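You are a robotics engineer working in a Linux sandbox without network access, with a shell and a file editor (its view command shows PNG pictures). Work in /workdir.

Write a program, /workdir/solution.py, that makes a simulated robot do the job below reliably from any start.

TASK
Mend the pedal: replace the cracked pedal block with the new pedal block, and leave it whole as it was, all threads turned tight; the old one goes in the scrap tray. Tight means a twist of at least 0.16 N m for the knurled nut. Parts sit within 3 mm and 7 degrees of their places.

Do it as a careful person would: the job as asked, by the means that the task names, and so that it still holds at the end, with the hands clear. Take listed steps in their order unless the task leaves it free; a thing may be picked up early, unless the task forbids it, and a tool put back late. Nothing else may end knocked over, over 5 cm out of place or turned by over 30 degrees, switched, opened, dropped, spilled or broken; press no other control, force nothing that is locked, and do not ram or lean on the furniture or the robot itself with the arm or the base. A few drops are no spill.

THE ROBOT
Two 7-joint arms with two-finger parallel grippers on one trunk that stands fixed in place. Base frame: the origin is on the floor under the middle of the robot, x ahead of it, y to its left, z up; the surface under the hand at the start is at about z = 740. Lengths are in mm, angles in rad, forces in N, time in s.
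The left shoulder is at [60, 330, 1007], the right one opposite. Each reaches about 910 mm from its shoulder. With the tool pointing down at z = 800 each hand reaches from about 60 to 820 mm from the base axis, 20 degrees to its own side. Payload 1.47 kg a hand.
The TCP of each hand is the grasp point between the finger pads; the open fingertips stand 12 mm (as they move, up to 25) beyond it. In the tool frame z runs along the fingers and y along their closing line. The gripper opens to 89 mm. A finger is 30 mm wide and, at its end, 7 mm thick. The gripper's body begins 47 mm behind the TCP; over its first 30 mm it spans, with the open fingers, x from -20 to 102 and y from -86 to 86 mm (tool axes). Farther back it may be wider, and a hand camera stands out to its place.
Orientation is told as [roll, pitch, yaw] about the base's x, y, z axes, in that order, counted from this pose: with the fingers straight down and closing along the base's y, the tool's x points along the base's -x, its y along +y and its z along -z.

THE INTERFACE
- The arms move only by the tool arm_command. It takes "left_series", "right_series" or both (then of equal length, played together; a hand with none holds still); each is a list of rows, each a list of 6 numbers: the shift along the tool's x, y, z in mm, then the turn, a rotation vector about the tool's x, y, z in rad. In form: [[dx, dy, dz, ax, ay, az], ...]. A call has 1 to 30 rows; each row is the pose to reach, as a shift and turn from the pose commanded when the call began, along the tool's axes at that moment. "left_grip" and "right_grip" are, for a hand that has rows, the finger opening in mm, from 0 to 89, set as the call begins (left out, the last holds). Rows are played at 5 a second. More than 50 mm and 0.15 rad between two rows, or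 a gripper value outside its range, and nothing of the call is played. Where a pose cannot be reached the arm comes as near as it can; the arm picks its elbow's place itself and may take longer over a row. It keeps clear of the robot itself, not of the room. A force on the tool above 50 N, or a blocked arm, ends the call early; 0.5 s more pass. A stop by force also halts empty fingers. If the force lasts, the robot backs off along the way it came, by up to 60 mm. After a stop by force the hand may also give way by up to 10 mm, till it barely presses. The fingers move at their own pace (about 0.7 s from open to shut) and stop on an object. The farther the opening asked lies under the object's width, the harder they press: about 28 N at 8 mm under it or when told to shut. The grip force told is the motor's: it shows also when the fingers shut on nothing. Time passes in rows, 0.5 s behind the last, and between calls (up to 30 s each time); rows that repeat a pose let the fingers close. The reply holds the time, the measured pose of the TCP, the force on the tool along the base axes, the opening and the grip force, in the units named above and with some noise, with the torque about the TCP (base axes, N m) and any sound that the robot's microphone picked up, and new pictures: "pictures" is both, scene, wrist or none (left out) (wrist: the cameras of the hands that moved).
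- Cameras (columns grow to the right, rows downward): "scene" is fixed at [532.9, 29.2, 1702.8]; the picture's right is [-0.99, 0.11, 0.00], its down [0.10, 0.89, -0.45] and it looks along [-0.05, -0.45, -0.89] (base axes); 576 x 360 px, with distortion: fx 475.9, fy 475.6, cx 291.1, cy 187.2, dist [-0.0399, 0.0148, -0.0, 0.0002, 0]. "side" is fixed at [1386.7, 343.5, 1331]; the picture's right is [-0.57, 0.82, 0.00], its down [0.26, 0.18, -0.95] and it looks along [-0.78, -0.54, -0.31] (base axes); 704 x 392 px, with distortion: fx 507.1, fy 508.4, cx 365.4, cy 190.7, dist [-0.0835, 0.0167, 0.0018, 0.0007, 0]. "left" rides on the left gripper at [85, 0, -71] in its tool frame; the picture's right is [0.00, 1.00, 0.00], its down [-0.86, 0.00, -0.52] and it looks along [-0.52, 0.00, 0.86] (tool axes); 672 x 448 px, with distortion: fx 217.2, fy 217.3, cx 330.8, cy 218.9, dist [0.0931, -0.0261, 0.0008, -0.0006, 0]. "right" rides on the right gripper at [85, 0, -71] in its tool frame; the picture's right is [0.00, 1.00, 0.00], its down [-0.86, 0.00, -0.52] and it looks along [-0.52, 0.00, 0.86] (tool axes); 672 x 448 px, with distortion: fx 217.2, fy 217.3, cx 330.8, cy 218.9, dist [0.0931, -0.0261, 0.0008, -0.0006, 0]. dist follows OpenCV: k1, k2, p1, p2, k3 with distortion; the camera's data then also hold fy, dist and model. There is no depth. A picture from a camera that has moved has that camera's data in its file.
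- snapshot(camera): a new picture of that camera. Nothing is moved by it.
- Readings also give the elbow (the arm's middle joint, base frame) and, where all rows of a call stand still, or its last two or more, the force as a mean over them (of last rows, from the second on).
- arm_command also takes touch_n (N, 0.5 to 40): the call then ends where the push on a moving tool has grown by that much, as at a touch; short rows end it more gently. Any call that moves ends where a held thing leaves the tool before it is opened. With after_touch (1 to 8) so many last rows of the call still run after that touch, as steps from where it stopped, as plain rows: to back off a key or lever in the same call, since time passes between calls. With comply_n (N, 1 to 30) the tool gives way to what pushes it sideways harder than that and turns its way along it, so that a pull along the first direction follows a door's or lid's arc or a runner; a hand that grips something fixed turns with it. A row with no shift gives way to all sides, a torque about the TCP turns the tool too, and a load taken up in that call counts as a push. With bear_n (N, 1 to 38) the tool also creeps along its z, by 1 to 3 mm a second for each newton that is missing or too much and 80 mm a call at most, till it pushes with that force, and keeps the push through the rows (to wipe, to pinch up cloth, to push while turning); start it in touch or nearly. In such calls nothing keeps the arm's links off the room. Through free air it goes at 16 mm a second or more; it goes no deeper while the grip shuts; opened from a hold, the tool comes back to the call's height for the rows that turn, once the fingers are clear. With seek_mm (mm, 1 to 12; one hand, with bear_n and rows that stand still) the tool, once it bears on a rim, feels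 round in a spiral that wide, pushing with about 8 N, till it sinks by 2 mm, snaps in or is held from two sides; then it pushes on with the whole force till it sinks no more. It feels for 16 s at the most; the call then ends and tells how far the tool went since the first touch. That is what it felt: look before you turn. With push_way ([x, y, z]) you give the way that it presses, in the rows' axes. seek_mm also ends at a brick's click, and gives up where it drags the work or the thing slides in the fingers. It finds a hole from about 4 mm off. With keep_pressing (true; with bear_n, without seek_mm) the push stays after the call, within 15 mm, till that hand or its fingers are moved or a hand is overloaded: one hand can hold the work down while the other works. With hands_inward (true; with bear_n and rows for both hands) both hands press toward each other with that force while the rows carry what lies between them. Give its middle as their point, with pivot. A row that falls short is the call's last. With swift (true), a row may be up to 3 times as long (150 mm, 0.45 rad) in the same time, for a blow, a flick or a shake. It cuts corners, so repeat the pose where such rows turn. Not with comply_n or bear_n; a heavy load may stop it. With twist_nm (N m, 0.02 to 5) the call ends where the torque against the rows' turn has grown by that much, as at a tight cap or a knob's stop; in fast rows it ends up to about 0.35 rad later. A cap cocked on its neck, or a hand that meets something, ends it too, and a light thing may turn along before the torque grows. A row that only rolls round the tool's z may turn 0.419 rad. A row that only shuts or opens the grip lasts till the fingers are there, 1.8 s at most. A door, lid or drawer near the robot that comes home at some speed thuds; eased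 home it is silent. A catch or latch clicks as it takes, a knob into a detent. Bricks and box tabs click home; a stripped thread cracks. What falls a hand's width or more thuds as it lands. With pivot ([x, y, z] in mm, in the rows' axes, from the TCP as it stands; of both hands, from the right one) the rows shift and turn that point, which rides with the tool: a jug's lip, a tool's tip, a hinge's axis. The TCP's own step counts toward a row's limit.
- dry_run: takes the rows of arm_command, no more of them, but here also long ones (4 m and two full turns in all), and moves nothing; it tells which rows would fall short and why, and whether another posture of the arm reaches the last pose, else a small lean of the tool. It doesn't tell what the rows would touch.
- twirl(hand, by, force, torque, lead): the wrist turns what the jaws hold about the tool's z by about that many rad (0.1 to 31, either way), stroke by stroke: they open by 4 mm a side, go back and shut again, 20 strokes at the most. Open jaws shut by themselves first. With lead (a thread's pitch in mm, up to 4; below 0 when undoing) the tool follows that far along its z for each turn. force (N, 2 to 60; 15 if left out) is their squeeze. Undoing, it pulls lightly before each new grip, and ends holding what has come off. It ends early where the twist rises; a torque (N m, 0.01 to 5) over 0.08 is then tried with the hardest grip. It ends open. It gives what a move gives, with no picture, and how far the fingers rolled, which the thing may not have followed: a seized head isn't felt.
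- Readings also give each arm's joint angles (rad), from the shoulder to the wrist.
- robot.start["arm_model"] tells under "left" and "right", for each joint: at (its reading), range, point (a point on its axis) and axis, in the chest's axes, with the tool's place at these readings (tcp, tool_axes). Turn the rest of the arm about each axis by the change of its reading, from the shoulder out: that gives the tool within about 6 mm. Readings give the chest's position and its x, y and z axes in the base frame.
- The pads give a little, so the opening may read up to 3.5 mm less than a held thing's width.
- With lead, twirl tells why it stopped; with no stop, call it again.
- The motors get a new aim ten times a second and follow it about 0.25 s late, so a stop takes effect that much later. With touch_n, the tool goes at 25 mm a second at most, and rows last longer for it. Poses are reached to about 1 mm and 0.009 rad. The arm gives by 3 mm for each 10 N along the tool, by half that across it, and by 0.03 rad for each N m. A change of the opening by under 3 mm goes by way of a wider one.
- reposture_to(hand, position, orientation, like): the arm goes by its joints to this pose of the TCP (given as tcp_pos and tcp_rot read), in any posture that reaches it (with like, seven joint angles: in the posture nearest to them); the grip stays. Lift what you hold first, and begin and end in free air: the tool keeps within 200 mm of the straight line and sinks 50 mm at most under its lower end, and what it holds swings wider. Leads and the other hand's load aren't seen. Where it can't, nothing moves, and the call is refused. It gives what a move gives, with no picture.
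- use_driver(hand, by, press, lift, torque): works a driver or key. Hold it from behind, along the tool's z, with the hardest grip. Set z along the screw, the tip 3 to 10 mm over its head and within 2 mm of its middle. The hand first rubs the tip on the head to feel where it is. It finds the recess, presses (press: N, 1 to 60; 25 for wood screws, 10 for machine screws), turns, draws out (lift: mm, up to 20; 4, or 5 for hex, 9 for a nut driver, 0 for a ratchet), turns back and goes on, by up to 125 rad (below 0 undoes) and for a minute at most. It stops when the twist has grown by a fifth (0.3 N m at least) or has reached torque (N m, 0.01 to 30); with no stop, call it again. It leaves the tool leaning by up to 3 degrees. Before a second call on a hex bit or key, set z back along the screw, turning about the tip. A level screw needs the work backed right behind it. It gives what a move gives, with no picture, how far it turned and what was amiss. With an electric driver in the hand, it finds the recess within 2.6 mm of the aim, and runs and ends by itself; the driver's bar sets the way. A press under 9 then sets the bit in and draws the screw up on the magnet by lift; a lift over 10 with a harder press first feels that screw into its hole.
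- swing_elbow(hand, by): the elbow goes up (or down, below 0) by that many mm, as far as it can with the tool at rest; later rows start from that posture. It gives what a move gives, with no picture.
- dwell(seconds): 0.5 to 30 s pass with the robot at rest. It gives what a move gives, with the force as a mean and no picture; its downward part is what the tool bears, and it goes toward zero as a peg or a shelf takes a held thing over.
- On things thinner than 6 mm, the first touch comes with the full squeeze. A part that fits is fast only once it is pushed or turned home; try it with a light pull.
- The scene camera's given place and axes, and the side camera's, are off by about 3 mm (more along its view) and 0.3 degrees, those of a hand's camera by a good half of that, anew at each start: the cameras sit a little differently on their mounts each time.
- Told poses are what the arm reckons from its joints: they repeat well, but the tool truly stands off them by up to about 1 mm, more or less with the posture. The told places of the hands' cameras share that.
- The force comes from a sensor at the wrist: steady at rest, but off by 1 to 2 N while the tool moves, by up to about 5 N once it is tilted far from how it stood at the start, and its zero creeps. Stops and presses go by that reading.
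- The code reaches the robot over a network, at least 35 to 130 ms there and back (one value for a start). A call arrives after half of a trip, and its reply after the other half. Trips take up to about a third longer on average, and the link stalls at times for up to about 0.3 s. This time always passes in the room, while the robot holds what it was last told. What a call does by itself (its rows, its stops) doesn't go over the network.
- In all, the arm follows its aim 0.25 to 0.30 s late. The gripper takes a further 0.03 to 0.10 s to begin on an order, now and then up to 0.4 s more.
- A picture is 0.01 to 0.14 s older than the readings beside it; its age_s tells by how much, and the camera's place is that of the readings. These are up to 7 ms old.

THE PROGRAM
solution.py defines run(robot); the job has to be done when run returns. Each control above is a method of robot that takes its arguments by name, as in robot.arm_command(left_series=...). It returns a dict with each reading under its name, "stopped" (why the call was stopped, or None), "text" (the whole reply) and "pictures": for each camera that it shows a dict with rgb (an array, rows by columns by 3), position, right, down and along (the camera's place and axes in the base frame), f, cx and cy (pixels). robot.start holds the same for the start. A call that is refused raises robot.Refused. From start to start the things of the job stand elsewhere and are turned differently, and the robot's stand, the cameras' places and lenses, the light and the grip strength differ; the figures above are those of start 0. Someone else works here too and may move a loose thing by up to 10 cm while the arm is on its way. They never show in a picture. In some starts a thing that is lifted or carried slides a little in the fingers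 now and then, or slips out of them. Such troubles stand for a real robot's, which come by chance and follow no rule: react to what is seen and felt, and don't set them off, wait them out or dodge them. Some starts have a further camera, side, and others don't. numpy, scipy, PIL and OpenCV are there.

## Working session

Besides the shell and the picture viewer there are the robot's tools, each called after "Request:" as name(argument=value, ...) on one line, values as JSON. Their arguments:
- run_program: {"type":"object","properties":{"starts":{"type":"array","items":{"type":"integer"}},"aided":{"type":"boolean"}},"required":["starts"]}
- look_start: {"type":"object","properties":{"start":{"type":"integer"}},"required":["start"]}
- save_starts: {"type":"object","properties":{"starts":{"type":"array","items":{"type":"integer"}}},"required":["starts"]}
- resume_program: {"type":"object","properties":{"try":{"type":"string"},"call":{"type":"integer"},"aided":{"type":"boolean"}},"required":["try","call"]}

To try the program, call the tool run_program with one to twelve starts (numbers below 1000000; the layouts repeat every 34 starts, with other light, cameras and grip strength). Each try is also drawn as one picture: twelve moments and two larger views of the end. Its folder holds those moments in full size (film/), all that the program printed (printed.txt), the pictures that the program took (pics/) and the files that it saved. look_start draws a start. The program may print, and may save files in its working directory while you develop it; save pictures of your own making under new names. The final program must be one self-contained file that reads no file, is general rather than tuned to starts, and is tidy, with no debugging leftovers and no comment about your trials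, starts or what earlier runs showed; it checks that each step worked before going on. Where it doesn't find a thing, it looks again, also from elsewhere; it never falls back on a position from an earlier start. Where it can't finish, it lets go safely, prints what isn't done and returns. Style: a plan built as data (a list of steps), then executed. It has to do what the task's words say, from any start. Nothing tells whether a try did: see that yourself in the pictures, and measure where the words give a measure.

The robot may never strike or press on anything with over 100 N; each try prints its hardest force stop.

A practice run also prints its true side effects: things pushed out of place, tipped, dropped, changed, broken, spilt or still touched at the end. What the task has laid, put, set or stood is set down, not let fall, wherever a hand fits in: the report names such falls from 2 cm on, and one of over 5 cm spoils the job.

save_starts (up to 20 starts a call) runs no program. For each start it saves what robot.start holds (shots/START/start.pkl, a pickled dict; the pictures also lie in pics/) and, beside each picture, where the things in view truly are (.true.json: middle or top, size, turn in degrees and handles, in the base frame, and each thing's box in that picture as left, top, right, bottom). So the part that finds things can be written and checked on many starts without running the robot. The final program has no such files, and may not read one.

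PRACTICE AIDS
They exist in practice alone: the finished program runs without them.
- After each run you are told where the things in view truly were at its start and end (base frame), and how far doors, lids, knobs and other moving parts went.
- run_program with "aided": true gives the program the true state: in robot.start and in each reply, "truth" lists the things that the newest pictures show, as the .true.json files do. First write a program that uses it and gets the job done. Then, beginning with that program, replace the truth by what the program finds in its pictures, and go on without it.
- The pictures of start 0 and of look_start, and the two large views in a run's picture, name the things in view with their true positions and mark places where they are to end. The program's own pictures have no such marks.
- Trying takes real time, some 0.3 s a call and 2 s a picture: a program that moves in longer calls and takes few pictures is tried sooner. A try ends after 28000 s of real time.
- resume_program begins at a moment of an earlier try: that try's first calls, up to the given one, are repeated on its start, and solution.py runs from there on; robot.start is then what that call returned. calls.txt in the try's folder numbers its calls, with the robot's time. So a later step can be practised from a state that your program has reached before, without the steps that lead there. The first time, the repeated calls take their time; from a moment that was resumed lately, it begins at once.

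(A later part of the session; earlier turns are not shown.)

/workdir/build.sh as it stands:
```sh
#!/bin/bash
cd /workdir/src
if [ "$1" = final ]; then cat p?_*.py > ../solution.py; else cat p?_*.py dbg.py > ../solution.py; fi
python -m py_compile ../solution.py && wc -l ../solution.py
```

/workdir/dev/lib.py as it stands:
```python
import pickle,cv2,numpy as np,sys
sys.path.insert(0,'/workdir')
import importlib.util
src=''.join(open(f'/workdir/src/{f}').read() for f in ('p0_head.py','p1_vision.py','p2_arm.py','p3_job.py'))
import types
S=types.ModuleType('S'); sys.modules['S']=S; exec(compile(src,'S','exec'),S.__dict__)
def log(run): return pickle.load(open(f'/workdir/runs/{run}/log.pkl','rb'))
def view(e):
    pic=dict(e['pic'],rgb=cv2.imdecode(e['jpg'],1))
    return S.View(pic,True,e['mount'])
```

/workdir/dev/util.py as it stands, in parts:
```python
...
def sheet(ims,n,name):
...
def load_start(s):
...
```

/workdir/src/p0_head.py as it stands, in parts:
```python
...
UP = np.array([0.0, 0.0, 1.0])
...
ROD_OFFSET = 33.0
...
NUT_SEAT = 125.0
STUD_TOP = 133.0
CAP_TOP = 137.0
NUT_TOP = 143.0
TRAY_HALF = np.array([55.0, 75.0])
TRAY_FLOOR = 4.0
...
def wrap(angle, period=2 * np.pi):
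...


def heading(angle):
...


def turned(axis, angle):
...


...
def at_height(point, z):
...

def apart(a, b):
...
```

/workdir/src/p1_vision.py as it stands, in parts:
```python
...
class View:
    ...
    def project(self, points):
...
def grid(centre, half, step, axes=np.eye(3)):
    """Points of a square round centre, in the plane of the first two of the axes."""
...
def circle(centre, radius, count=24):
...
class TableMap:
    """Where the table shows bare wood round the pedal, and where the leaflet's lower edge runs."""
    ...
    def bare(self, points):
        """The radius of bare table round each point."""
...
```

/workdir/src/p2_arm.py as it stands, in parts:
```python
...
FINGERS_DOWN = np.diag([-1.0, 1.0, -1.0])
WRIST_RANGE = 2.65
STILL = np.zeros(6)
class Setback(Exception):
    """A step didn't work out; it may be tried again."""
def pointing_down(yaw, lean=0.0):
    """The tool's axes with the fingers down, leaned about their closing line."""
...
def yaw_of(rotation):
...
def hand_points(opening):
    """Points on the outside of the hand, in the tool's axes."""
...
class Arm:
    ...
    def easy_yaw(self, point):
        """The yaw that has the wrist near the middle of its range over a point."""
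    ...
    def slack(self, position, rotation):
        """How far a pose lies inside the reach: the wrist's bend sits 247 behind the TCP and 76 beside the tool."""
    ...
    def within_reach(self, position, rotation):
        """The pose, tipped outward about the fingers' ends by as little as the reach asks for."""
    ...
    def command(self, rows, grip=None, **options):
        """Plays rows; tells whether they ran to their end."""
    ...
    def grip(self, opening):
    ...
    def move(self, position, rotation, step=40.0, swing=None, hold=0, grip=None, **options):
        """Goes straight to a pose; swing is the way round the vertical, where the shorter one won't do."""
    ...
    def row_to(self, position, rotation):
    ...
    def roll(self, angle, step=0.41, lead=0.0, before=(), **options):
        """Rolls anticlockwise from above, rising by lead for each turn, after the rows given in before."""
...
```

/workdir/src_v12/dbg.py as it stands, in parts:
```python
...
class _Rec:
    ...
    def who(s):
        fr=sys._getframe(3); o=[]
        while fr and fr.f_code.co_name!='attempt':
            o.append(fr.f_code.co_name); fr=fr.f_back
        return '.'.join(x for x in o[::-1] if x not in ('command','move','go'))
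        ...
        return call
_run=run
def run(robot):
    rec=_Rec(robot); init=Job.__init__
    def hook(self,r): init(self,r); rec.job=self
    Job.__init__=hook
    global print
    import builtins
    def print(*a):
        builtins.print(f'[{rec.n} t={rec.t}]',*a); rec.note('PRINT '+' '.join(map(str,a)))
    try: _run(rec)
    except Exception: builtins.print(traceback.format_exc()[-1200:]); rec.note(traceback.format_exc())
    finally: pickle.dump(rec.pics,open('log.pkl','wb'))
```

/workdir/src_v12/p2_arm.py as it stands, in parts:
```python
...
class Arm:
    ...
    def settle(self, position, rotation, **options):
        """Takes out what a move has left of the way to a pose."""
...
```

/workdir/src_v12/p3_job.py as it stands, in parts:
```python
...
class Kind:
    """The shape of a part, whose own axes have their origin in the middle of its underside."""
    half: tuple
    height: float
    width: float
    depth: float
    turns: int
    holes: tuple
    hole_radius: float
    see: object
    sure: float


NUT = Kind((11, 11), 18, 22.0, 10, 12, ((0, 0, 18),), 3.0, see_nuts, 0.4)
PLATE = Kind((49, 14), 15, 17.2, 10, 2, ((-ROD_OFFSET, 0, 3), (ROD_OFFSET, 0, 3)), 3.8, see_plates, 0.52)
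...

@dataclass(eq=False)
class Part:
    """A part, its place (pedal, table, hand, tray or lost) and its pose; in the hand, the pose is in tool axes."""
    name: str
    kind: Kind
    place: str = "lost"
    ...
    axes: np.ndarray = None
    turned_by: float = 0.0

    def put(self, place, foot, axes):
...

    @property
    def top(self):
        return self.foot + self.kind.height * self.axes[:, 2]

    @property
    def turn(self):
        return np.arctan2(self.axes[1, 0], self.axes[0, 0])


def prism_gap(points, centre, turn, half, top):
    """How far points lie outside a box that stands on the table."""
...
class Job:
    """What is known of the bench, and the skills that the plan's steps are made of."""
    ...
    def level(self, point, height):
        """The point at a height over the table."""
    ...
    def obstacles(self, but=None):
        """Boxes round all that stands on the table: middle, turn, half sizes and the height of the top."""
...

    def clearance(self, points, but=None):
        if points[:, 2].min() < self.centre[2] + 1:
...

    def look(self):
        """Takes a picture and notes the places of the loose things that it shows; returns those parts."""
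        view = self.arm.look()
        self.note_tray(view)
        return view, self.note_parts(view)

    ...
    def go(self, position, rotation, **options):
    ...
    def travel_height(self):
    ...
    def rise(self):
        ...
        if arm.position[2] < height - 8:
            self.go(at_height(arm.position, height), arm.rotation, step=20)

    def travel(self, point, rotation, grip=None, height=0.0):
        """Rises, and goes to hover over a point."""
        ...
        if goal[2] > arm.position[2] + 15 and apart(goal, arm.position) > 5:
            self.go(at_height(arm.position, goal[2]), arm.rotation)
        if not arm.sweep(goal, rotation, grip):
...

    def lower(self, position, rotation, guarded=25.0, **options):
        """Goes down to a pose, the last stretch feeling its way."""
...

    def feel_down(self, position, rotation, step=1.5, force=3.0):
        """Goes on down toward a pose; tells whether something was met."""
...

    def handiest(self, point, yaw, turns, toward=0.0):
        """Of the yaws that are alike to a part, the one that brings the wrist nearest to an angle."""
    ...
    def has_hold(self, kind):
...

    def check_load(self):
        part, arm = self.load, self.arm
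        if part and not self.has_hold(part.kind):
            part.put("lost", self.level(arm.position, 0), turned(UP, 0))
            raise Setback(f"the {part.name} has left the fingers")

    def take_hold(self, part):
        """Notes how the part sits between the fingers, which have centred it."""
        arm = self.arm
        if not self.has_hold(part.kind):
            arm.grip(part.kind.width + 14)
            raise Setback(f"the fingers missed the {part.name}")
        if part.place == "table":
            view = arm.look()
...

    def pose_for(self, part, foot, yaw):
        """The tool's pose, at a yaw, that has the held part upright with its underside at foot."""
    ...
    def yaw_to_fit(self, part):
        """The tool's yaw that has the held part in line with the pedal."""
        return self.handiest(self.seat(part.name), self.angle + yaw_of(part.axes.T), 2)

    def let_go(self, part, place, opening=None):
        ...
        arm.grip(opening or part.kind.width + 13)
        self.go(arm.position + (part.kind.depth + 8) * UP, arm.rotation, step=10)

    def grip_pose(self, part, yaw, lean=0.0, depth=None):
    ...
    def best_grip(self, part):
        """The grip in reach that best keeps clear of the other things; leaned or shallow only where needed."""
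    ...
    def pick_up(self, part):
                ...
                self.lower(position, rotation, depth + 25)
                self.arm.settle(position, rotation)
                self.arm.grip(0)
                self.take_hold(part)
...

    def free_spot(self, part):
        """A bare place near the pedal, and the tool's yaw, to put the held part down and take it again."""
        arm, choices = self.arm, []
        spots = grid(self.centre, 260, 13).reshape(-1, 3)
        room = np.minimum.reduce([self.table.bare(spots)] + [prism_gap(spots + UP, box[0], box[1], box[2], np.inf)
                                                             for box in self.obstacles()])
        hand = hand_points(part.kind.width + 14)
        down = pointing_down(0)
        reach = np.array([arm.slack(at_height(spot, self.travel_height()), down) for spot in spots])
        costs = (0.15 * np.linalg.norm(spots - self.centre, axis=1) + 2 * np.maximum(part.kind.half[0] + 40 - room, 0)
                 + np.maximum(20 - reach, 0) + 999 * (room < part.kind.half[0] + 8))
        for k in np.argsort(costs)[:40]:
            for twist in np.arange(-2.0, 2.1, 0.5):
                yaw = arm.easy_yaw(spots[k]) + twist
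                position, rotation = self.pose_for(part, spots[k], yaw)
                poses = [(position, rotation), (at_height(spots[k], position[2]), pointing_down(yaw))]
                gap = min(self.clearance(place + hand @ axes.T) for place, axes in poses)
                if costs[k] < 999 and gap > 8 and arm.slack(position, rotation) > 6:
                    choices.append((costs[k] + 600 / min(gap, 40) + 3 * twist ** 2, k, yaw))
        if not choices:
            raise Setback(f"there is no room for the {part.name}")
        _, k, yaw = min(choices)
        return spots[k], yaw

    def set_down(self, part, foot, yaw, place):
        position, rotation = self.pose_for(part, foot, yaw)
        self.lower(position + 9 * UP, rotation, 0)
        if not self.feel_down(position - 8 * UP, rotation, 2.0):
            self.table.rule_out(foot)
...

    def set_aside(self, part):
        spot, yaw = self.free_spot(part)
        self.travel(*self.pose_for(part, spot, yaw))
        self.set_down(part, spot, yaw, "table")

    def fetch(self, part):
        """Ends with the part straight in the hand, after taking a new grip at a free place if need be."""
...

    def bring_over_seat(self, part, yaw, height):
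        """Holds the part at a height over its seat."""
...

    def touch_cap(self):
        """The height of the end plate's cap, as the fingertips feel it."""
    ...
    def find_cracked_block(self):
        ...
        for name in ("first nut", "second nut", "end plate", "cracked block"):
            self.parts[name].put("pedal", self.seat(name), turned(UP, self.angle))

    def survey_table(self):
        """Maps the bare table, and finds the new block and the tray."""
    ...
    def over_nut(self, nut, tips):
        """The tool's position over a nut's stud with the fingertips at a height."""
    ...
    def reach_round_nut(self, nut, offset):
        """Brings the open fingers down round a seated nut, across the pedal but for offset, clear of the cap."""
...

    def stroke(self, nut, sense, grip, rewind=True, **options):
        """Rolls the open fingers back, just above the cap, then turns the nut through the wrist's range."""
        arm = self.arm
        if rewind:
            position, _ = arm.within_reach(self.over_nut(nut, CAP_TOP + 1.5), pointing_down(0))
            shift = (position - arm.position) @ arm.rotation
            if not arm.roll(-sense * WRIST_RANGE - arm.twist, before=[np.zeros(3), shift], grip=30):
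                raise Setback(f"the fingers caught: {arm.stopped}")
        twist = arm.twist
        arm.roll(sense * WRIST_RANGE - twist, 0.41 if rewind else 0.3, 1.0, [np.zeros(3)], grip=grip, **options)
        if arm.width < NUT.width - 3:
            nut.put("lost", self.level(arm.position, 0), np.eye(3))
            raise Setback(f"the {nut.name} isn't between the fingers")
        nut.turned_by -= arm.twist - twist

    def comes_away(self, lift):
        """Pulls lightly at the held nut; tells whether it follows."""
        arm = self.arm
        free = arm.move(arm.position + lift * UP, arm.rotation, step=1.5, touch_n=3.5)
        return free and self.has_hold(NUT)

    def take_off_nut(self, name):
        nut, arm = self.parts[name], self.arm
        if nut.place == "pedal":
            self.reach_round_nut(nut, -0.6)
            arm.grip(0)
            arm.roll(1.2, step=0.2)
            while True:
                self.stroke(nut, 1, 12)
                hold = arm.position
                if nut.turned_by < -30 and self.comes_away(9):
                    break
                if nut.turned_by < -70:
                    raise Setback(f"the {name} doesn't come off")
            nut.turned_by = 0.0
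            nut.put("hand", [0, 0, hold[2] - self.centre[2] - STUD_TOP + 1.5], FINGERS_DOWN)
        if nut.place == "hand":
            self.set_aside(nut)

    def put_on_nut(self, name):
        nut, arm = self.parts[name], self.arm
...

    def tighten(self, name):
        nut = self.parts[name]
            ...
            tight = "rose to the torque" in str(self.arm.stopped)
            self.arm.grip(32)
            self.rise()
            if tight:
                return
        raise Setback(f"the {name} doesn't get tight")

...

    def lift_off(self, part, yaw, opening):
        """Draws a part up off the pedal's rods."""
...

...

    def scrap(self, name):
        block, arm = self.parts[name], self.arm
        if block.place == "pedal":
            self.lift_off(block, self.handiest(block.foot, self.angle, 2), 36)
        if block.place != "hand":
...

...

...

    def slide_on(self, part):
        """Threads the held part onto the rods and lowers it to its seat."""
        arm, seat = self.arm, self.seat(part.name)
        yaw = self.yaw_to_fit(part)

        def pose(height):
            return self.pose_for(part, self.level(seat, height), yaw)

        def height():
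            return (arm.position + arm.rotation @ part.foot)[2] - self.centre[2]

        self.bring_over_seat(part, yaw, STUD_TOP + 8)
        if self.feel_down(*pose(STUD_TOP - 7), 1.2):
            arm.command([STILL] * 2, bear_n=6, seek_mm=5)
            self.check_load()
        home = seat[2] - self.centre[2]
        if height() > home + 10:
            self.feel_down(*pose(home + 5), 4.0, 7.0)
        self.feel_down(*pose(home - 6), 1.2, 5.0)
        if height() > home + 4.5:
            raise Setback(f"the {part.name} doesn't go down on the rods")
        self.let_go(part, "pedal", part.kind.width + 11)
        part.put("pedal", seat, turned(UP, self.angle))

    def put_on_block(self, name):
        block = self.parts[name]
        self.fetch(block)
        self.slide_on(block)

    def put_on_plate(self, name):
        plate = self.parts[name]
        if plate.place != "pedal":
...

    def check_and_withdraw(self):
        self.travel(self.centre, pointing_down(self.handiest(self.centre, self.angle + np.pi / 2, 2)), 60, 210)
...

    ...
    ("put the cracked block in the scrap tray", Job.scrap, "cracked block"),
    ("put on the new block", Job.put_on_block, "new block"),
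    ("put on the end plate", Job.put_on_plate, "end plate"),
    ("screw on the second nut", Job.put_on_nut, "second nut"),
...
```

```bash
cd /workdir && python - <<'E'
p='/workdir/src/p3_job.py'; s=open(p).read()
def rep(a,b,n=1):
    global s
    assert s.count(a)>=1,a
    s=s.replace(a,b) if n==0 else s.replace(a,b,n)
def between(a,b,new):
    global s
    i=s.index(a); j=s.index(b,i); s=s[:i]+new+s[j:]

rep("    turned_by: float = 0.0\n","    turned_in: float = 0.0\n")
between("    def lower(self","    def feel_down",'''    def lower(self, position, rotation, guarded=25.0):
        """Goes down to a pose, the last stretch feeling its way."""
        self.go(at_height(position, min(self.arm.aim[2], position[2] + guarded)), rotation, step=11)
        if guarded:
            self.go(position, rotation, step=5, touch_n=6)

''')
rep('''            self.go(at_height(arm.position, height), arm.rotation, step=20)''','''            self.go(at_height(arm.aim, height), arm.aim_rotation, step=20)''')
rep('''            self.go(at_height(arm.position, goal[2]), arm.rotation)''','''            self.go(at_height(arm.aim, goal[2]), arm.aim_rotation)''')
rep('''        self.go(arm.position + (part.kind.depth + 8) * UP, arm.rotation, step=10)''','''        self.go(arm.aim + (part.kind.depth + 8) * UP, arm.aim_rotation, step=10)''')
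rep('''                self.arm.settle(position, rotation)
''','')
rep('''        self.arm.settle(position, rotation)
''','')
rep('''        arm.settle(position, rotation)
''','')
between("    def check_load(self)","    def take_hold",'''    def check_load(self):
        part, arm = self.load, self.arm
        if part and not self.has_hold(part.kind):
            seat = self.seat(part.name)
            if apart(arm.position, seat) < 6:
                part.put("pedal", seat, turned(UP, self.angle))
            else:
                part.put("lost", self.level(arm.position, 0), turned(UP, 0))
            raise Setback(f"the {part.name} has left the fingers")

''')
rep('''        return self.handiest(self.seat(part.name), self.angle + yaw_of(part.axes.T), 2)''',
    '''        return self.handiest(self.seat(part.name), self.angle + yaw_of(part.axes.T) * (part.kind is PLATE), 2)''')
between("    def free_spot(self","    def set_down",'''    def free_spot(self, part):
        """A bare place near the pedal, and the tool's yaw, to put the held part down and take it again."""
        arm, choices = self.arm, []
        spots = grid(self.centre, 300, 15).reshape(-1, 3)
        room = self.room(spots)
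        reach = np.array([arm.slack(at_height(spot, self.travel_height()), pointing_down(0)) for spot in spots])
        costs = (0.15 * np.linalg.norm(spots - self.centre, axis=1) + 2 * np.maximum(part.kind.half[0] + 40 - room, 0)
                 + np.maximum(20 - reach, 0))
        hand = hand_points(part.kind.width + 14)
        for k in sorted(np.flatnonzero(room > part.kind.half[1] + 14), key=costs.take):
            for twist in np.arange(-1.5, 1.6, 0.5):
                yaw = arm.easy_yaw(spots[k]) + twist
                position, rotation = self.pose_for(part, spots[k], yaw)
                margin = self.room(position + part.points @ rotation.T).min()
                if margin > 10 and arm.slack(position, rotation) > 6:
                    poses = [(position, rotation), (at_height(spots[k], position[2]), pointing_down(yaw))]
                    gap = min(self.clearance(place + hand @ axes.T) for place, axes in poses)
                    if gap > 8:
                        choices.append((costs[k] + 600 / min(gap, 40) + 300 / min(margin, 30) + 3 * twist ** 2, k, yaw))
            if len(choices) > 120:
                break
        if not choices:
            raise Setback(f"there is no room for the {part.name}")
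        _, k, yaw = min(choices)
        return spots[k], yaw

''')
rep('''    def clearance(self, points''','''    def room(self, points):
        """The radius of free table round the places under these points."""
        gaps = [prism_gap(points, centre, turn, half, np.inf) for centre, turn, half, _ in self.obstacles()]
        return np.minimum.reduce([self.table.bare(points), *gaps])

    def clearance(self, points''')
rep('''    @property
    def turn(self):''','''    @property
    def points(self):
        return self.foot + np.vstack(self.kind.pieces) @ self.axes.T

    @property
    def turn(self):''')
rep('''    half: tuple
    height: float
''','''    pieces: tuple
    half: tuple
    height: float
''')
between("NUT = Kind(","@dataclass(eq=False)",'''def cylinder(radius, bottom, top):
    return np.vstack([circle(height * UP, radius, 12) for height in (bottom, top)])


def cuboid(half_length, half_width, top):
    return np.array(list(product((-half_length, half_length), (-half_width, half_width), (0.0, top))))


NUT = Kind((cylinder(7.5, 0, 6), cylinder(11.2, 6, 18)), (11, 11), 18, 22.0, 10, 12,
           ((0, 0, 18),), 3.0, see_nuts, 0.4)
PLATE = Kind((cuboid(49, 14, 3), cylinder(8.6, 3, 15)), (49, 14), 15, 17.2, 10, 2,
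             ((-ROD_OFFSET, 0, 3), (ROD_OFFSET, 0, 3)), 3.8, see_plates, 0.52)
BLOCK = Kind((cuboid(12, 12, 72),), (12, 12), 72, 24.0, 30, 4,
             ((0, 0, 72),), 3.4, see_blocks, 0.7)


''')
rep('''        self.lower(position + 9 * UP, rotation, 0)
        if not self.feel_down(position - 8 * UP, rotation, 2.0):''','''        self.lower(position + 16 * UP, rotation, 0)
        if not self.feel_down(position - 8 * UP, rotation, 2.5):''')
rep('''        self.arm.look()
        self.lower(*self.pose_for(part, foot, yaw), 0)
''','''        self.arm.look()
        self.lower(*self.pose_for(part, foot, yaw), 0)
''')
rep('''    def set_aside(self, part):
        spot, yaw = self.free_spot(part)
        self.travel(*self.pose_for(part, spot, yaw))
''','''    def set_aside(self, part):
        spot, yaw = self.free_spot(part)
        self.travel(*self.pose_for(part, spot, yaw))
        self.look()
''')
rep('''            self.parts[name].put("pedal", self.seat(name), turned(UP, self.angle))
''','''            self.parts[name].put("pedal", self.seat(name), turned(UP, self.angle))
            self.parts[name].turned_in = THREAD
''')
between("    def stroke(self","    def tighten(self",'''    def stroke(self, nut, sense, grip, rewind=True, **options):
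        """Rolls the open fingers back, just above the cap, then turns the nut through the wrist's range."""
        arm = self.arm
        if rewind:
            position, _ = arm.within_reach(self.over_nut(nut, CAP_TOP + 2 - 0.4 * sense), pointing_down(0))
            centred = arm.row_to(position, arm.aim_rotation)
            if not arm.roll(-sense * WRIST_RANGE - arm.twist, before=[STILL, centred], grip=30):
                raise Setback(f"the fingers caught: {arm.stopped}")
        twist = arm.twist
        arm.roll(sense * WRIST_RANGE - twist, 0.41 if rewind else 0.3, 1.0, [STILL], grip=grip, **options)
        if arm.width < NUT.width - 3:
            nut.put("lost", self.level(arm.position, 0), np.eye(3))
            raise Setback(f"the {nut.name} isn't between the fingers")
        nut.turned_in -= arm.twist - twist
        return abs(arm.twist - twist)

    def comes_away(self, lift):
        """Pulls lightly at the held nut; tells whether it follows."""
        arm = self.arm
        return arm.move(arm.aim + lift * UP, arm.aim_rotation, step=1.5, touch_n=3.5) and self.has_hold(NUT)

    def unscrew(self, nut):
        """Ends with the nut in the hand, above its stud."""
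        arm = self.arm
        self.reach_round_nut(nut, -0.6)
        arm.grip(0)
        arm.roll(1.2, step=0.2)
        while nut.turned_in > -THREAD:
            self.stroke(nut, 1, 12)
            hold = arm.position
            if nut.turned_in < 8 and self.comes_away(9):
                nut.turned_in = 0.0
                return nut.put("hand", [0, 0, hold[2] - self.centre[2] - STUD_TOP + 1.5], FINGERS_DOWN)
        raise Setback(f"the {nut.name} doesn't come off")

    def take_off_nut(self, name):
        nut = self.parts[name]
        if nut.place == "pedal":
            self.unscrew(nut)
        self.put_by(nut)

    def start_thread(self, nut):
        """Sets the held nut on its stud and turns it till a light pull doesn't lift it."""
        arm, seat = self.arm, self.seat(nut.name)
        yaw = arm.easy_yaw(seat) + 2.0
        self.bring_over_seat(nut, yaw, STUD_TOP + 10)
        if not self.feel_down(*self.pose_for(nut, self.level(seat, NUT_SEAT + 1), yaw), 1.2):
            raise Setback(f"the {nut.name} doesn't meet its stud")
        arm.move(arm.aim - UP, arm.aim_rotation, hold=1)
        self.stroke(nut, -1, None, rewind=False, twist_nm=0.12)
        if self.comes_away(5):
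            nut.turned_in = 0.0
            raise Setback(f"the {nut.name}'s thread hasn't caught")
        self.check_load()
        nut.put("pedal", seat, np.eye(3))

    def put_on_nut(self, name):
        nut, arm = self.parts[name], self.arm
        if nut.place == "pedal" and nut.turned_in < 3:
            self.unscrew(nut)
        if nut.place == "pedal":
            self.reach_round_nut(nut, 0.0)
        else:
            self.fetch(nut)
            self.start_thread(nut)
        for _ in range(16):
            if self.stroke(nut, -1, 18, twist_nm=0.07) < 1.3 and arm.stopped:
                break
        arm.grip(31)
        if not arm.stopped and not 0.6 * THREAD < nut.turned_in < 2 * THREAD:
            nut.turned_in = 0.0
            raise Setback(f"the {name} doesn't come down on the plate")

''')
rep("if not arm.stopped and not 0.6","if not 0.6")
rep('''            self.arm.grip(32)
            self.rise()
            if tight:
                return
''','''            self.arm.grip(32)
            if tight:
                return
''')
between("    def lift_off(self","    def scrap(self",'''    def lift_off(self, part):
        """Draws a part up off the pedal's rods."""
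        arm, opening = self.arm, part.kind.width + 11
        position, rotation = self.grip_pose(part, self.handiest(part.foot, self.angle + np.pi / 2 * (part.kind is PLATE), 2))
        self.travel(position, rotation, opening)
        self.lower(position, rotation, part.kind.depth + 14)
        arm.grip(0)
        self.take_hold(part)
        rise = self.centre[2] + STUD_TOP + 6 - (position + rotation @ part.foot)[2]
        if not arm.move(position + rise * UP, rotation, step=4, touch_n=10) or not self.has_hold(part.kind):
            self.feel_down(position, rotation, 4.0, 6.0)
            part.put("pedal", self.seat(part.name), turned(UP, self.angle))
            arm.grip(opening)
            raise Setback(f"the {part.name} doesn't come off the rods")

    def take_off_plate(self, name):
        plate = self.parts[name]
        if plate.place == "pedal":
            self.lift_off(plate)
        self.put_by(plate)

''')
rep("self.lift_off(block, self.handiest(block.foot, self.angle, 2), 36)","self.lift_off(block)")
between("    def slide_on(self","    def check_and_withdraw",'''    def slide_on(self, part):
        """Threads the held part onto the rods and lowers it to its seat, feeling round wherever it catches."""
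        arm, seat = self.arm, self.seat(part.name)
        yaw = self.yaw_to_fit(part)
        _, rotation = self.pose_for(part, seat, yaw)

        def to_go():
            return (arm.position + arm.rotation @ part.foot)[2] - seat[2]

        self.bring_over_seat(part, yaw, STUD_TOP + 10)
        entered = self.centre[2] + STUD_TOP - 7 - seat[2]
        for goal, step, force in ((entered, 1.5, 3.0), (10, 3.5, 5.0), (10, 3.5, 7.0), (-7, 1.5, 5.0), (-7, 1.5, 5.0)):
            if to_go() > goal + 2 and self.feel_down(arm.aim + (goal - to_go()) * UP, rotation, step, force):
                if to_go() < 4:
                    self.let_go(part, "pedal", part.kind.width + 11)
                    return part.put("pedal", seat, turned(UP, self.angle))
                arm.command([STILL] * 2, bear_n=6, seek_mm=5)
                self.check_load()
        raise Setback(f"the {part.name} doesn't go down on the rods")

    def put_on(self, name):
        part = self.parts[name]
        if part.place == "pedal":
            self.lift_off(part)
        else:
            self.fetch(part)
        self.slide_on(part)
        if part.kind is PLATE and abs(self.touch_cap() - self.centre[2] - CAP_TOP) > 2.5:
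            raise Setback("the end plate doesn't lie on the blocks")

''')
rep("Job.put_on_block","Job.put_on"); rep("Job.put_on_plate","Job.put_on")
rep('''    def bring_over_seat(self''','''    def put_by(self, part):
        """Ends with the part standing on the table."""
        if part.place == "hand":
            self.set_aside(part)

    def bring_over_seat(self''')
rep('''            arm.grip(part.kind.width + 14)
            raise Setback(f"the fingers missed''','''            arm.grip(part.kind.width + 14)
            part.put("lost", self.level(part.foot, 0), turned(UP, 0))
            raise Setback(f"the fingers missed''')
open(p,'w').write(s)
p='/workdir/src/p0_head.py'; s=open(p).read()
rep("TRAY_HALF =","THREAD = 12 * np.pi\nTRAY_HALF =")
open(p,'w').write(s)
E
grep -n settle src/p*.py; ./build.sh; cat dev/t_plan.py
```

```text
1327 ../solution.py
import sys,time; from util import *
exec(''.join(open(f).read() for f in sorted(glob.glob('../src/p?_*.py'))))
class Rb:
    Refused=Exception
for s in range(34):
    d,T=load_start(s); r=Rb(); r.start=d; j=Job(r)
    j.centre=at_height(T['pedal'],740); j.angle=T['yaw']+np.pi
    j.arm=a=min(j.arms,key=lambda c:apart(c.shoulder,j.centre))
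    j.table=m=TableMap([View(p,k in('left','right')) for k,p in d['pictures'].items() if k!='side'],j.centre)
    u=heading(j.angle); v=np.cross(UP,u)
    if T['leaflet']:
        m.to_leaflet=heading(np.radians(T['leaflet']['yaw']+90)); m.leaflet_edge=(T['leaflet']['centre']-j.centre)@m.to_leaflet-96
    j.tray=(at_height(T['tray']['centre'],740),np.radians(T['tray']['yaw']))
    P=j.parts; B=P['new block']; B.put('table',at_height(T['new']['centre'],740),turned(UP,np.radians(T['new']['yaw'])))
    for n in ("first nut", "second nut", "end plate", "cracked block"): P[n].put('pedal',j.seat(n),turned(UP,j.angle))
    o=[]; t0=time.time()
    for n in ("first nut", "second nut", "end plate"):
        p=P[n]; p.put('hand',[0,0,32],FINGERS_DOWN)
        try: spot,yaw=j.free_spot(p)
        except Setback as e: o.append(str(e)); p.place='lost'; continue
        pos,R=j.pose_for(p,spot,yaw); p.put('table',spot,R@p.axes)
        o.append('(%.0f,%.0f)'%((spot-j.centre)@u,(spot-j.centre)@v))
    P['cracked block'].put('tray',j.tray[0]+4*UP,np.eye(3))
    for n in ('new block','end plate','first nut'):
        p=P[n]
        if p.place=='lost': continue
        try:
            yaw,lean,depth=j.best_grip(p); pos,R=j.grip_pose(p,yaw,lean,depth)
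            o.append('%s tw%.1f l%.2f d%d g%.0f;'%(n[:3],wrap(yaw-a.easy_yaw(p.foot)),lean,depth,j.clearance(pos+hand_points(p.kind.width+14)@R.T,p)))
        except Setback as e: o.append(str(e))
    print(s,a.side[0],'R%.0f/%.0f'%(apart(a.shoulder,j.seat('first nut')),apart(a.shoulder,j.seat('second nut'))),'blk(%.0f,%.0f)'%((B.foot-j.centre)@u,(B.foot-j.centre)@v),'tray y%.0f'%j.tray[0][1],*o,'%.1fs'%(time.time()-t0))
```

```bash
cd /workdir/dev && python t_plan.py 2>&1 | cut -c1-190; cd .. && python - <<'E'
p='/workdir/src/dbg.py'; s=open(p).read()
s=s.replace("    try: _run(rec)\n","""    try:
        _run(rec)
        if CHECK_TIGHT: check_tight(rec)
""")
s=s.replace("_run=run\n","""CHECK_TIGHT=True
def check_tight(rec):
    j=rec.job; a=j.arm
    for name in ('first nut','second nut'):
        nut=j.parts[name]
        if nut.place!='pedal' or nut.turned_in<20 or j.parts['new block'].place!='pedal': return
        def yaw():
            a.look(); T=[t for t in rec.pics[-1]['truth'] if 'nut' in t['name'] and apart(t['centre'],j.seat(name))<5]
            return T and T[0]['yaw']
        j.reach_round_nut(nut,0.3); y0=yaw(); a.grip(0); a.grip(0); t0=a.reading[a.side+'_wrist_torque'][2]; w=a.twist
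        a.roll(-0.45,0.016,twist_nm=0.165); st=a.stopped; t1=a.reading[a.side+'_wrist_torque'][2]; w-=a.twist
        a.grip(32); print('TIGHT',name,y0,yaw(),'rolled %.2f'%w,t0,t1,bool(st))
    j.rise()
_run=run
""")
s=s.replace("while fr and fr.f_code.co_name!='attempt':","while fr and fr.f_code.co_name not in ('attempt','run'):")
open(p,'w').write(s)
E
./build.sh
```

```text
0 r R486/422 blk(167,49) tray y-359 (-30,150) (105,150) (45,165) new tw-0.2 l0.00 d30 g65; end tw-1.1 l0.00 d10 g21; fir tw0.0 l0.00 d10 g17; 1.1s
1 l R635/612 blk(106,-53) tray y172 (-11,265) (-106,255) (95,308) new tw1.5 l0.00 d30 g5; end tw1.6 l0.00 d10 g79; fir tw0.0 l0.00 d10 g42; 1.3s
2 l R410/390 blk(183,-29) tray y316 (15,120) (105,105) (210,90) new tw1.3 l0.00 d30 g36; end tw1.6 l0.00 d10 g58; fir tw0.5 l0.00 d10 g39; 1.5s
3 l R570/549 blk(239,83) tray y27 (95,117) (-53,180) there is no room for the end plate new tw0.0 l0.00 d30 g108; fir tw0.0 l0.00 d10 g46; 1.3s
4 l R664/647 blk(91,118) tray y-74 (-11,265) (74,265) (-11,371) new tw0.7 l0.00 d30 g49; end tw1.6 l0.00 d10 g61; fir tw-0.5 l0.00 d10 g41; 1.3s
5 l R570/549 blk(158,5) tray y0 (-11,265) (-64,318) (85,339) new tw-0.6 l0.00 d30 g33; end tw-1.1 l0.00 d10 g79; fir tw0.0 l0.00 d10 g47; 1.3s
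6 l R570/549 blk(138,-37) tray y-18 (-0,127) (-74,117) (202,138) new tw-1.4 l0.00 d30 g27; end tw1.6 l0.00 d10 g113; fir tw0.5 l0.00 d10 g33; 1.4s
7 l R387/357 blk(-49,-61) tray y375 (30,120) (105,105) (165,15) new tw-0.6 l0.15 d20 g9; end tw1.6 l0.00 d10 g52; fir tw0.0 l0.00 d10 g38; 1.4s
8 l R431/404 blk(-130,-9) tray y328 (45,120) (-30,135) (150,75) new tw-0.2 l0.00 d30 g14; end tw1.6 l0.00 d10 g54; fir tw0.0 l0.00 d10 g38; 1.5s
9 l R617/598 blk(123,79) tray y-10 (-0,276) (85,276) (-21,382) new tw-0.3 l0.00 d30 g32; end tw1.6 l0.00 d10 g64; fir tw0.0 l0.00 d10 g37; 1.3s
10 l R521/499 blk(144,-10) tray y355 (120,135) (195,90) (255,135) new tw0.5 l0.00 d30 g35; end tw1.6 l0.00 d10 g46; fir tw0.0 l0.00 d10 g56; 1.4s
11 l R570/549 blk(79,30) tray y21 (106,127) (191,-21) there is no room for the end plate new tw-1.5 l0.15 d12 g14; fir tw0.0 l0.00 d10 g33; 1.3s
12 r R427/362 blk(2,-59) tray y-383 (0,120) (75,120) (-90,150) new tw-1.2 l0.00 d12 g10; end tw1.1 l0.00 d10 g44; fir tw-0.5 l0.00 d10 g30; 1.4s
13 r R707/644 blk(98,81) tray y-91 (-0,276) (-85,276) (-0,382) new tw-0.8 l0.30 d30 g33; end tw1.6 l0.00 d10 g76; fir tw0.0 l0.00 d10 g58; 1.3s
14 l R664/647 blk(203,-14) tray y-29 (21,127) (106,106) (202,117) new tw0.6 l0.15 d30 g62; end tw1.6 l0.00 d10 g58; fir tw0.5 l0.00 d10 g47; 1.4s
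15 l R499/469 blk(136,-44) tray y356 (45,120) (-30,120) (-75,150) new tw-0.1 l0.00 d30 g26; end tw0.6 l0.00 d10 g28; fir tw0.5 l0.00 d10 g37; 1.4s
16 l R636/612 blk(159,37) tray y-11 (32,265) (117,265) (32,371) new tw-0.6 l0.00 d30 g49; end tw1.6 l0.00 d10 g63; fir tw0.0 l0.00 d10 g40; 1.3s
17 l R570/549 blk(58,168) tray y-36 (106,106) (-53,117) (-191,148) new tw0.0 l0.00 d30 g57; end tw0.6 l0.00 d10 g38; fir tw0.0 l0.00 d10 g41; 1.4s
18 l R590/564 blk(-48,107) tray y2 (74,117) (148,42) (233,85) new tw-1.1 l0.00 d30 g29; end tw1.6 l0.00 d10 g64; fir tw0.0 l0.00 d10 g40; 1.5s
19 l R664/647 blk(94,115) tray y-37 (202,74) (170,148) (138,-11) new tw1.0 l0.00 d30 g47; end tw-1.1 l0.00 d10 g12; fir tw0.0 l0.00 d10 g49; 1.7s
20 l R570/550 blk(19,123) tray y61 (127,85) (159,11) (202,138) new tw0.8 l0.00 d30 g37; end tw1.6 l0.00 d10 g63; fir tw0.0 l0.00 d10 g41; 1.5s
21 l R635/612 blk(31,84) tray y16 (-0,276) (85,276) (-106,318) new tw2.3 l0.00 d30 g15; end tw1.6 l0.00 d10 g69; fir tw0.0 l0.00 d10 g39; 1.3s
22 l R499/469 blk(109,19) tray y377 (-15,120) (60,120) (165,120) new tw1.5 l0.00 d30 g13; end tw1.6 l0.00 d10 g55; fir tw0.5 l0.00 d10 g38; 1.5s
23 l R681/659 blk(108,-57) tray y115 (-148,-0) (148,64) (-170,106) new tw-1.0 l0.45 d30 g17; end tw1.6 l0.00 d10 g50; fir tw0.0 l0.00 d10 g37; 1.3s
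24 l R617/598 blk(171,37) tray y-38 (11,117) (95,117) (202,138) new tw0.2 l0.00 d30 g55; end tw1.6 l0.00 d10 g47; fir tw0.5 l0.00 d10 g36; 1.5s
25 l R545/517 blk(221,173) tray y64 (276,42) (-233,170) (255,-42) new tw-0.5 l0.00 d30 g112; end tw-0.6 l0.45 d10 g25; fir tw0.0 l0.00 d10 g38; 1.5s
26 l R617/598 blk(84,66) tray y-4 (-11,265) (85,276) (-42,361) new tw1.6 l0.00 d30 g13; end tw1.6 l0.00 d10 g59; fir tw0.0 l0.00 d10 g35; 1.4s
27 l R521/499 blk(98,78) tray y327 (-30,135) (150,-15) (210,90) new tw0.5 l0.00 d30 g17; end tw1.6 l0.00 d10 g47; fir tw0.6 l0.00 d10 g29; 1.6s
28 l R570/549 blk(115,20) tray y15 (106,255) (42,297) (-11,350) new tw0.8 l0.00 d30 g13; end tw1.6 l0.00 d10 g37; fir tw0.0 l0.00 d10 g49; 1.6s
29 l R570/549 blk(122,78) tray y47 (21,127) (212,0) (-138,-53) new tw0.0 l0.00 d30 g33; end tw-0.6 l0.15 d10 g12; fir tw0.5 l0.00 d10 g22; 1.9s
30 l R570/549 blk(111,122) tray y9 (-64,276) (64,276) (53,371) new tw-0.2 l0.00 d30 g57; end tw1.6 l0.00 d10 g53; fir tw0.0 l0.00 d10 g79; 1.3s
31 l R664/647 blk(-85,22) tray y-95 (-0,276) (85,276) (-32,371) new tw0.8 l0.15 d12 g14; end tw1.6 l0.00 d10 g60; fir tw0.0 l0.00 d10 g36; 1.4s
32 l R570/549 blk(-12,132) tray y-23 (95,117) (191,-21) (255,64) new tw1.3 l0.00 d30 g54; end tw1.6 l0.00 d10 g75; fir tw0.0 l0.00 d10 g40; 1.1s
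33 l R617/598 blk(42,109) tray y-24 (148,42) (-53,138) (191,127) new tw0.3 l0.00 d30 g30; end tw1.6 l0.00 d10 g59; fir tw0.0 l0.00 d10 g42; 1.5s
1342 ../solution.py
```

```bash
cd /workdir && cat > dev/t_room.py <<'E'
import sys,glob; sys.path.insert(0,'/workdir/dev')
from lib import *
from util import sheet
ims=[]
for d in sorted(glob.glob(f'runs/{sys.argv[1]}_start*')):
    L=log(d[5:]); pre=[e for e in L if e['tag'].startswith(('find_pedal','measure'))][-4:]
    e1=[e for e in L if not e['tag'].startswith(('find_pedal','measure'))]
    c=(e1 or L)[0]['centre'] if e1 else L[-1]['centre']
    V=[view(e) for e in pre]; m=S.TableMap(V,c)
    v=V[0]; px=v.project(m.points).astype(np.float32); im=cv2.remap(v.picture['rgb'],px[...,0],px[...,1],1)
    im=np.ascontiguousarray(im); im[m.room>0]=im[m.room>0]*0.6+np.array([0,100,0])
    ims.append(cv2.resize(im[::-1],None,fx=1.6,fy=1.6))
sheet(ims,4,'/tmp/v.png')
E
python dev/t_room.py 012
```

```text
(no output)
```

View /tmp/v.png

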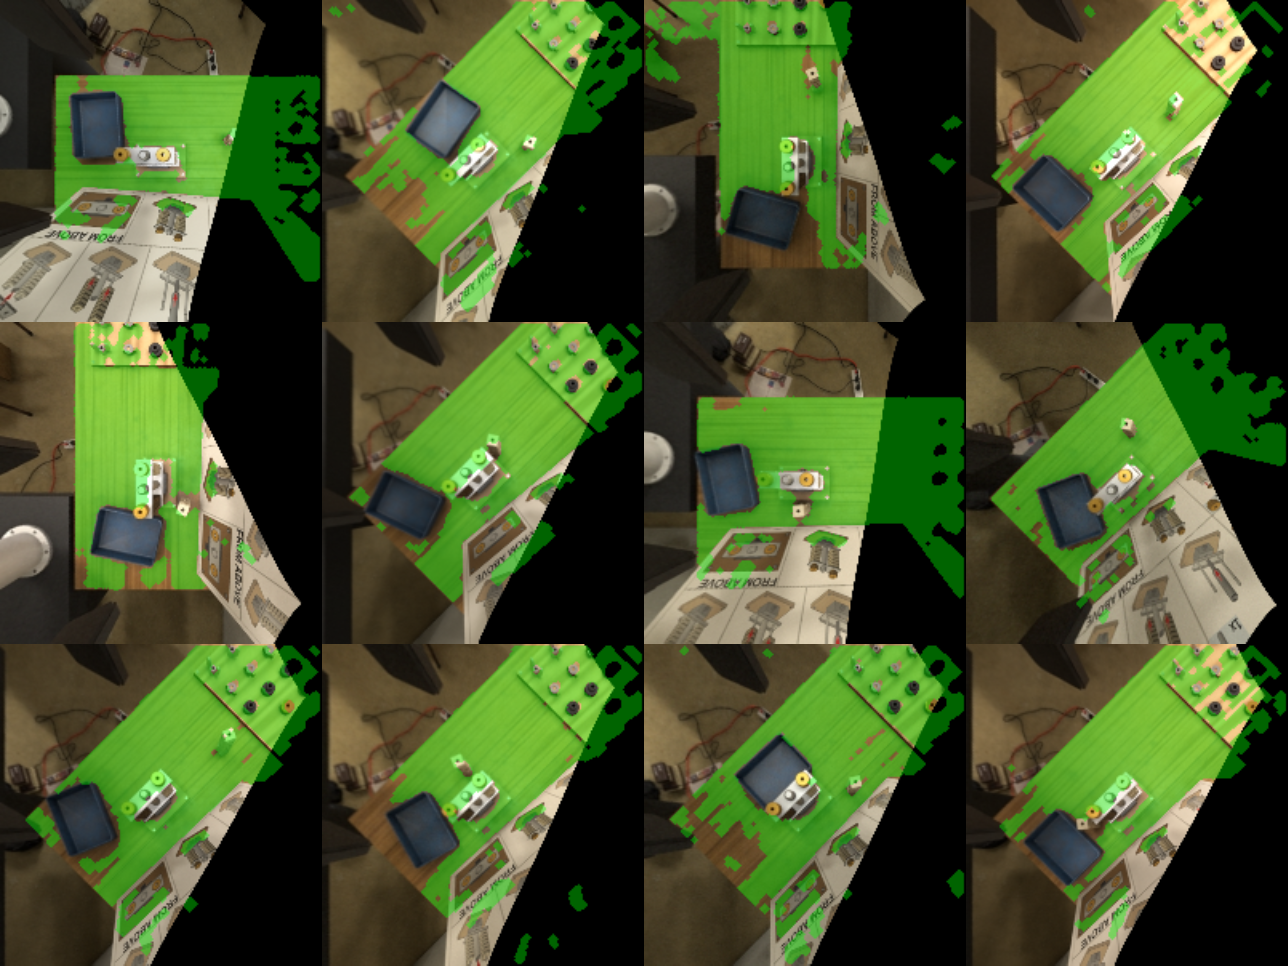

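```bash
cd /workdir && python - <<'E'
p='/workdir/src/p3_job.py'; s=open(p).read()
s=s.replace('''        spots = grid(self.centre, 300, 15).reshape(-1, 3)
''','''        spots = np.array([spot for spot in grid(self.centre, 240, 12).reshape(-1, 3) if apart(spot, self.centre) < 235])
''')
open(p,'w').write(s)
E
cat > dev/t_plan2.py <<'E'
import sys,glob,time; sys.path.insert(0,'/workdir/dev')
from lib import *
from util import load_start
globals().update(S.__dict__)
class Rb: Refused=Exception
for dd in sorted(glob.glob(f'runs/{sys.argv[1]}_start*')):
    s=int(dd.split('start')[1]); d,T=load_start(s%34); r=Rb(); r.start=d; j=Job(r)
    L=log(dd[5:]); pre=[e for e in L if e['tag'].startswith(('find_pedal','measure'))][-4:]
    j.centre=at_height(T['pedal'],740); j.angle=T['yaw']+np.pi
    j.arm=a=min(j.arms,key=lambda c:apart(c.shoulder,j.centre))
    j.table=m=TableMap([view(e) for e in pre],j.centre)
    u=heading(j.angle); v=np.cross(UP,u)
    j.tray=(at_height(T['tray']['centre'],740),np.radians(T['tray']['yaw']))
    P=j.parts; B=P['new block']; B.put('table',at_height(T['new']['centre'],740),turned(UP,np.radians(T['new']['yaw'])))
    for n in ("first nut", "second nut", "end plate", "cracked block"): P[n].put('pedal',j.seat(n),turned(UP,j.angle))
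    o=[]; t0=time.time()
    for n in ("first nut", "second nut", "end plate"):
        p=P[n]; p.put('hand',[0,0,32],FINGERS_DOWN@turned(UP,np.pi/2))
        try: spot,yaw=j.free_spot(p)
        except Setback as e: o.append(str(e)); p.place='lost'; continue
        pos,R=j.pose_for(p,spot,yaw); p.put('table',spot,R@p.axes)
        o.append('(%.0f,%.0f)'%((spot-j.centre)@u,(spot-j.centre)@v))
    P['cracked block'].put('tray',j.tray[0]+4*UP,np.eye(3))
    for n in ('new block','end plate','second nut','first nut'):
        p=P[n]
        if p.place=='lost': continue
        try:
            yaw,lean,depth=j.best_grip(p); pos,R=j.grip_pose(p,yaw,lean,depth)
            o.append('%s tw%.1f l%.2f d%d g%.0f;'%(n[:3],wrap(yaw-a.easy_yaw(p.foot)),lean,depth,j.clearance(pos+hand_points(p.kind.width+14)@R.T,p)))
            if lean or depth<p.kind.depth:
                p.put('hand',(p.foot-pos)@R,R.T@p.axes); spot,yaw=j.free_spot(p); o.append('->(%.0f,%.0f)'%((spot-j.centre)@u,(spot-j.centre)@v))
        except Setback as e: o.append(str(e))
        p.place='pedal'
    print(s,s%34,a.side[0],'blk(%.0f,%.0f)'%((T['new']['centre']-j.centre)@u,(T['new']['centre']-j.centre)@v),*o,'%.1fs'%(time.time()-t0))
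E
python dev/t_plan2.py 012
```

```text
68 0 r blk(167,49) (-0,120) (72,120) (156,144) new tw-0.2 l0.00 d30 g45; end tw1.0 l0.00 d10 g45; sec tw-0.0 l0.00 d10 g39; fir tw-0.0 l0.00 d10 g36; 1.7s
69 1 l blk(106,-53) (153,51) (170,136) (221,68) new tw1.5 l0.00 d30 g5; end tw1.0 l0.00 d10 g40; sec tw0.0 l0.00 d10 g41; fir tw-0.0 l0.00 d10 g43; 1.7s
70 2 l blk(183,-29) (12,120) (96,108) (192,84) new tw1.3 l0.00 d30 g34; end tw-0.0 l0.00 d10 g61; sec tw0.0 l0.00 d10 g39; fir tw0.5 l0.00 d10 g39; 1.6s
73 5 l blk(158,5) (17,119) (93,110) (195,127) new tw-0.6 l0.00 d30 g35; end tw0.0 l0.00 d10 g57; sec tw0.5 l0.00 d10 g37; fir tw0.5 l0.00 d10 g38; 1.6s
75 7 l blk(-49,-61) (36,120) (132,48) (204,-24) new tw-0.6 l0.15 d20 g9; ->(108,120) end tw-0.0 l0.00 d10 g40; sec tw0.5 l0.00 d10 g33; fir tw-0.0 l0.00 d10 g41; 2.1s
79 11 l blk(79,30) (-8,127) (153,-17) (153,119) new tw-1.5 l0.15 d12 g14; ->(59,127) end tw-0.0 l0.00 d10 g78; sec tw0.5 l0.00 d10 g41; fir tw0.5 l0.00 d10 g34; 2.1s
80 12 r blk(2,-59) (0,120) (72,108) (156,0) new tw-1.2 l0.00 d30 g4; end tw0.0 l0.00 d10 g45; sec tw0.0 l0.00 d10 g33; fir tw-0.0 l0.00 d10 g36; 1.5s
81 13 r blk(98,81) (-0,136) (-51,170) (59,161) new tw-0.8 l0.30 d30 g33; ->(25,93) end tw1.0 l0.00 d10 g29; sec tw-0.5 l0.00 d10 g33; fir tw0.5 l0.00 d10 g40; 2.9s
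82 14 l blk(203,-14) (17,119) (110,93) (204,102) new tw0.6 l0.15 d30 g60; ->(76,161) end tw-0.0 l0.00 d10 g52; sec tw0.0 l0.00 d10 g36; fir tw0.5 l0.00 d10 g39; 2.1s
89 21 l blk(31,84) (136,68) (93,161) (187,136) new tw2.3 l0.00 d30 g15; end tw-0.5 l0.00 d10 g41; sec tw0.0 l0.00 d10 g73; fir tw0.0 l0.00 d10 g40; 1.5s
91 23 l blk(108,-57) (153,68) (161,144) (212,93) new tw-1.0 l0.45 d30 g17; ->(-127,-59) end tw1.0 l0.00 d10 g28; sec tw-0.5 l0.00 d10 g40; fir tw0.5 l0.00 d10 g42; 2.3s
99 31 l blk(-85,22) (17,119) (110,93) (204,68) new tw0.8 l0.15 d12 g14; ->(-59,110) end tw-0.0 l0.00 d10 g55; sec tw0.0 l0.00 d10 g36; fir tw0.5 l0.00 d10 g39; 2.1s
```

```bash
cd /workdir && python - <<'E'
p='/workdir/src/p3_job.py'; s=open(p).read()
s=s.replace('''        spots = np.array([spot for spot in grid(self.centre, 240, 12).reshape(-1, 3) if apart(spot, self.centre) < 235])
''','''        spots = grid(self.centre, 240, 12).reshape(-1, 3)
        spots = spots[np.linalg.norm(spots - self.centre, axis=1) < 240 - part.kind.half[0]]
''')
open(p,'w').write(s)
E
python dev/t_plan2.py 012 | cut -c1-170; ./build.sh
```

```text
68 0 r blk(167,49) (-0,120) (72,120) (144,-24) new tw-0.2 l0.00 d30 g35; end tw1.0 l0.00 d10 g30; sec tw-0.0 l0.00 d10 g39; fir tw-0.0 l0.00 d10 g36; 1.8s
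69 1 l blk(106,-53) (153,51) (170,136) (187,0) new tw1.5 l0.00 d30 g5; end tw-0.5 l0.00 d10 g26; sec tw0.0 l0.00 d10 g41; fir tw-0.0 l0.00 d10 g43; 1.5s
70 2 l blk(183,-29) (12,120) (96,108) (168,72) new tw1.3 l0.00 d30 g34; end tw-0.0 l0.00 d10 g49; sec tw0.0 l0.00 d10 g39; fir tw0.5 l0.00 d10 g39; 1.6s
73 5 l blk(158,5) (17,119) (93,110) (-51,153) new tw-0.6 l0.00 d30 g35; end tw0.5 l0.00 d10 g35; sec tw0.5 l0.00 d10 g37; fir tw0.5 l0.00 d10 g38; 1.6s
75 7 l blk(-49,-61) (36,120) (132,48) (180,-24) new tw-0.6 l0.15 d20 g9; ->(108,120) end tw0.5 l0.00 d10 g45; sec tw0.5 l0.00 d10 g33; fir tw-0.0 l0.00 d10 g41; 2.0s
79 11 l blk(79,30) (-8,127) (153,-17) (119,136) new tw-1.5 l0.15 d12 g14; ->(153,68) end tw-0.0 l0.00 d10 g69; sec tw0.5 l0.00 d10 g41; fir tw0.5 l0.00 d10 g34; 2.1s
80 12 r blk(2,-59) (0,120) (72,108) (156,0) new tw-1.2 l0.00 d30 g4; end tw0.0 l0.00 d10 g45; sec tw0.0 l0.00 d10 g33; fir tw-0.0 l0.00 d10 g36; 1.5s
81 13 r blk(98,81) (-0,136) (-51,170) (59,161) new tw-0.8 l0.30 d30 g33; ->(25,93) end tw1.0 l0.00 d10 g29; sec tw-0.5 l0.00 d10 g33; fir tw0.5 l0.00 d10 g40; 2.6s
82 14 l blk(203,-14) (17,119) (110,93) (93,161) new tw0.6 l0.15 d30 g68; ->(187,68) end tw-0.5 l0.00 d10 g42; sec tw0.0 l0.00 d10 g36; fir tw0.5 l0.00 d10 g39; 2.1s
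89 21 l blk(31,84) (136,68) (93,161) (178,-8) new tw2.3 l0.00 d30 g15; end tw0.5 l0.00 d10 g46; sec tw0.0 l0.00 d10 g73; fir tw0.0 l0.00 d10 g40; 1.5s
91 23 l blk(108,-57) (153,68) (161,144) (-127,-42) new tw-1.0 l0.45 d30 g17; ->(204,102) end tw1.0 l0.00 d10 g22; sec tw-0.5 l0.00 d10 g40; fir tw0.5 l0.00 d10 g42; 1.7s
99 31 l blk(-85,22) (17,119) (110,93) (153,0) new tw0.8 l0.15 d12 g14; ->(-59,110) end tw0.5 l0.00 d10 g42; sec tw0.0 l0.00 d10 g36; fir tw0.5 l0.00 d10 g39; 2.0s
1343 ../solution.py
```

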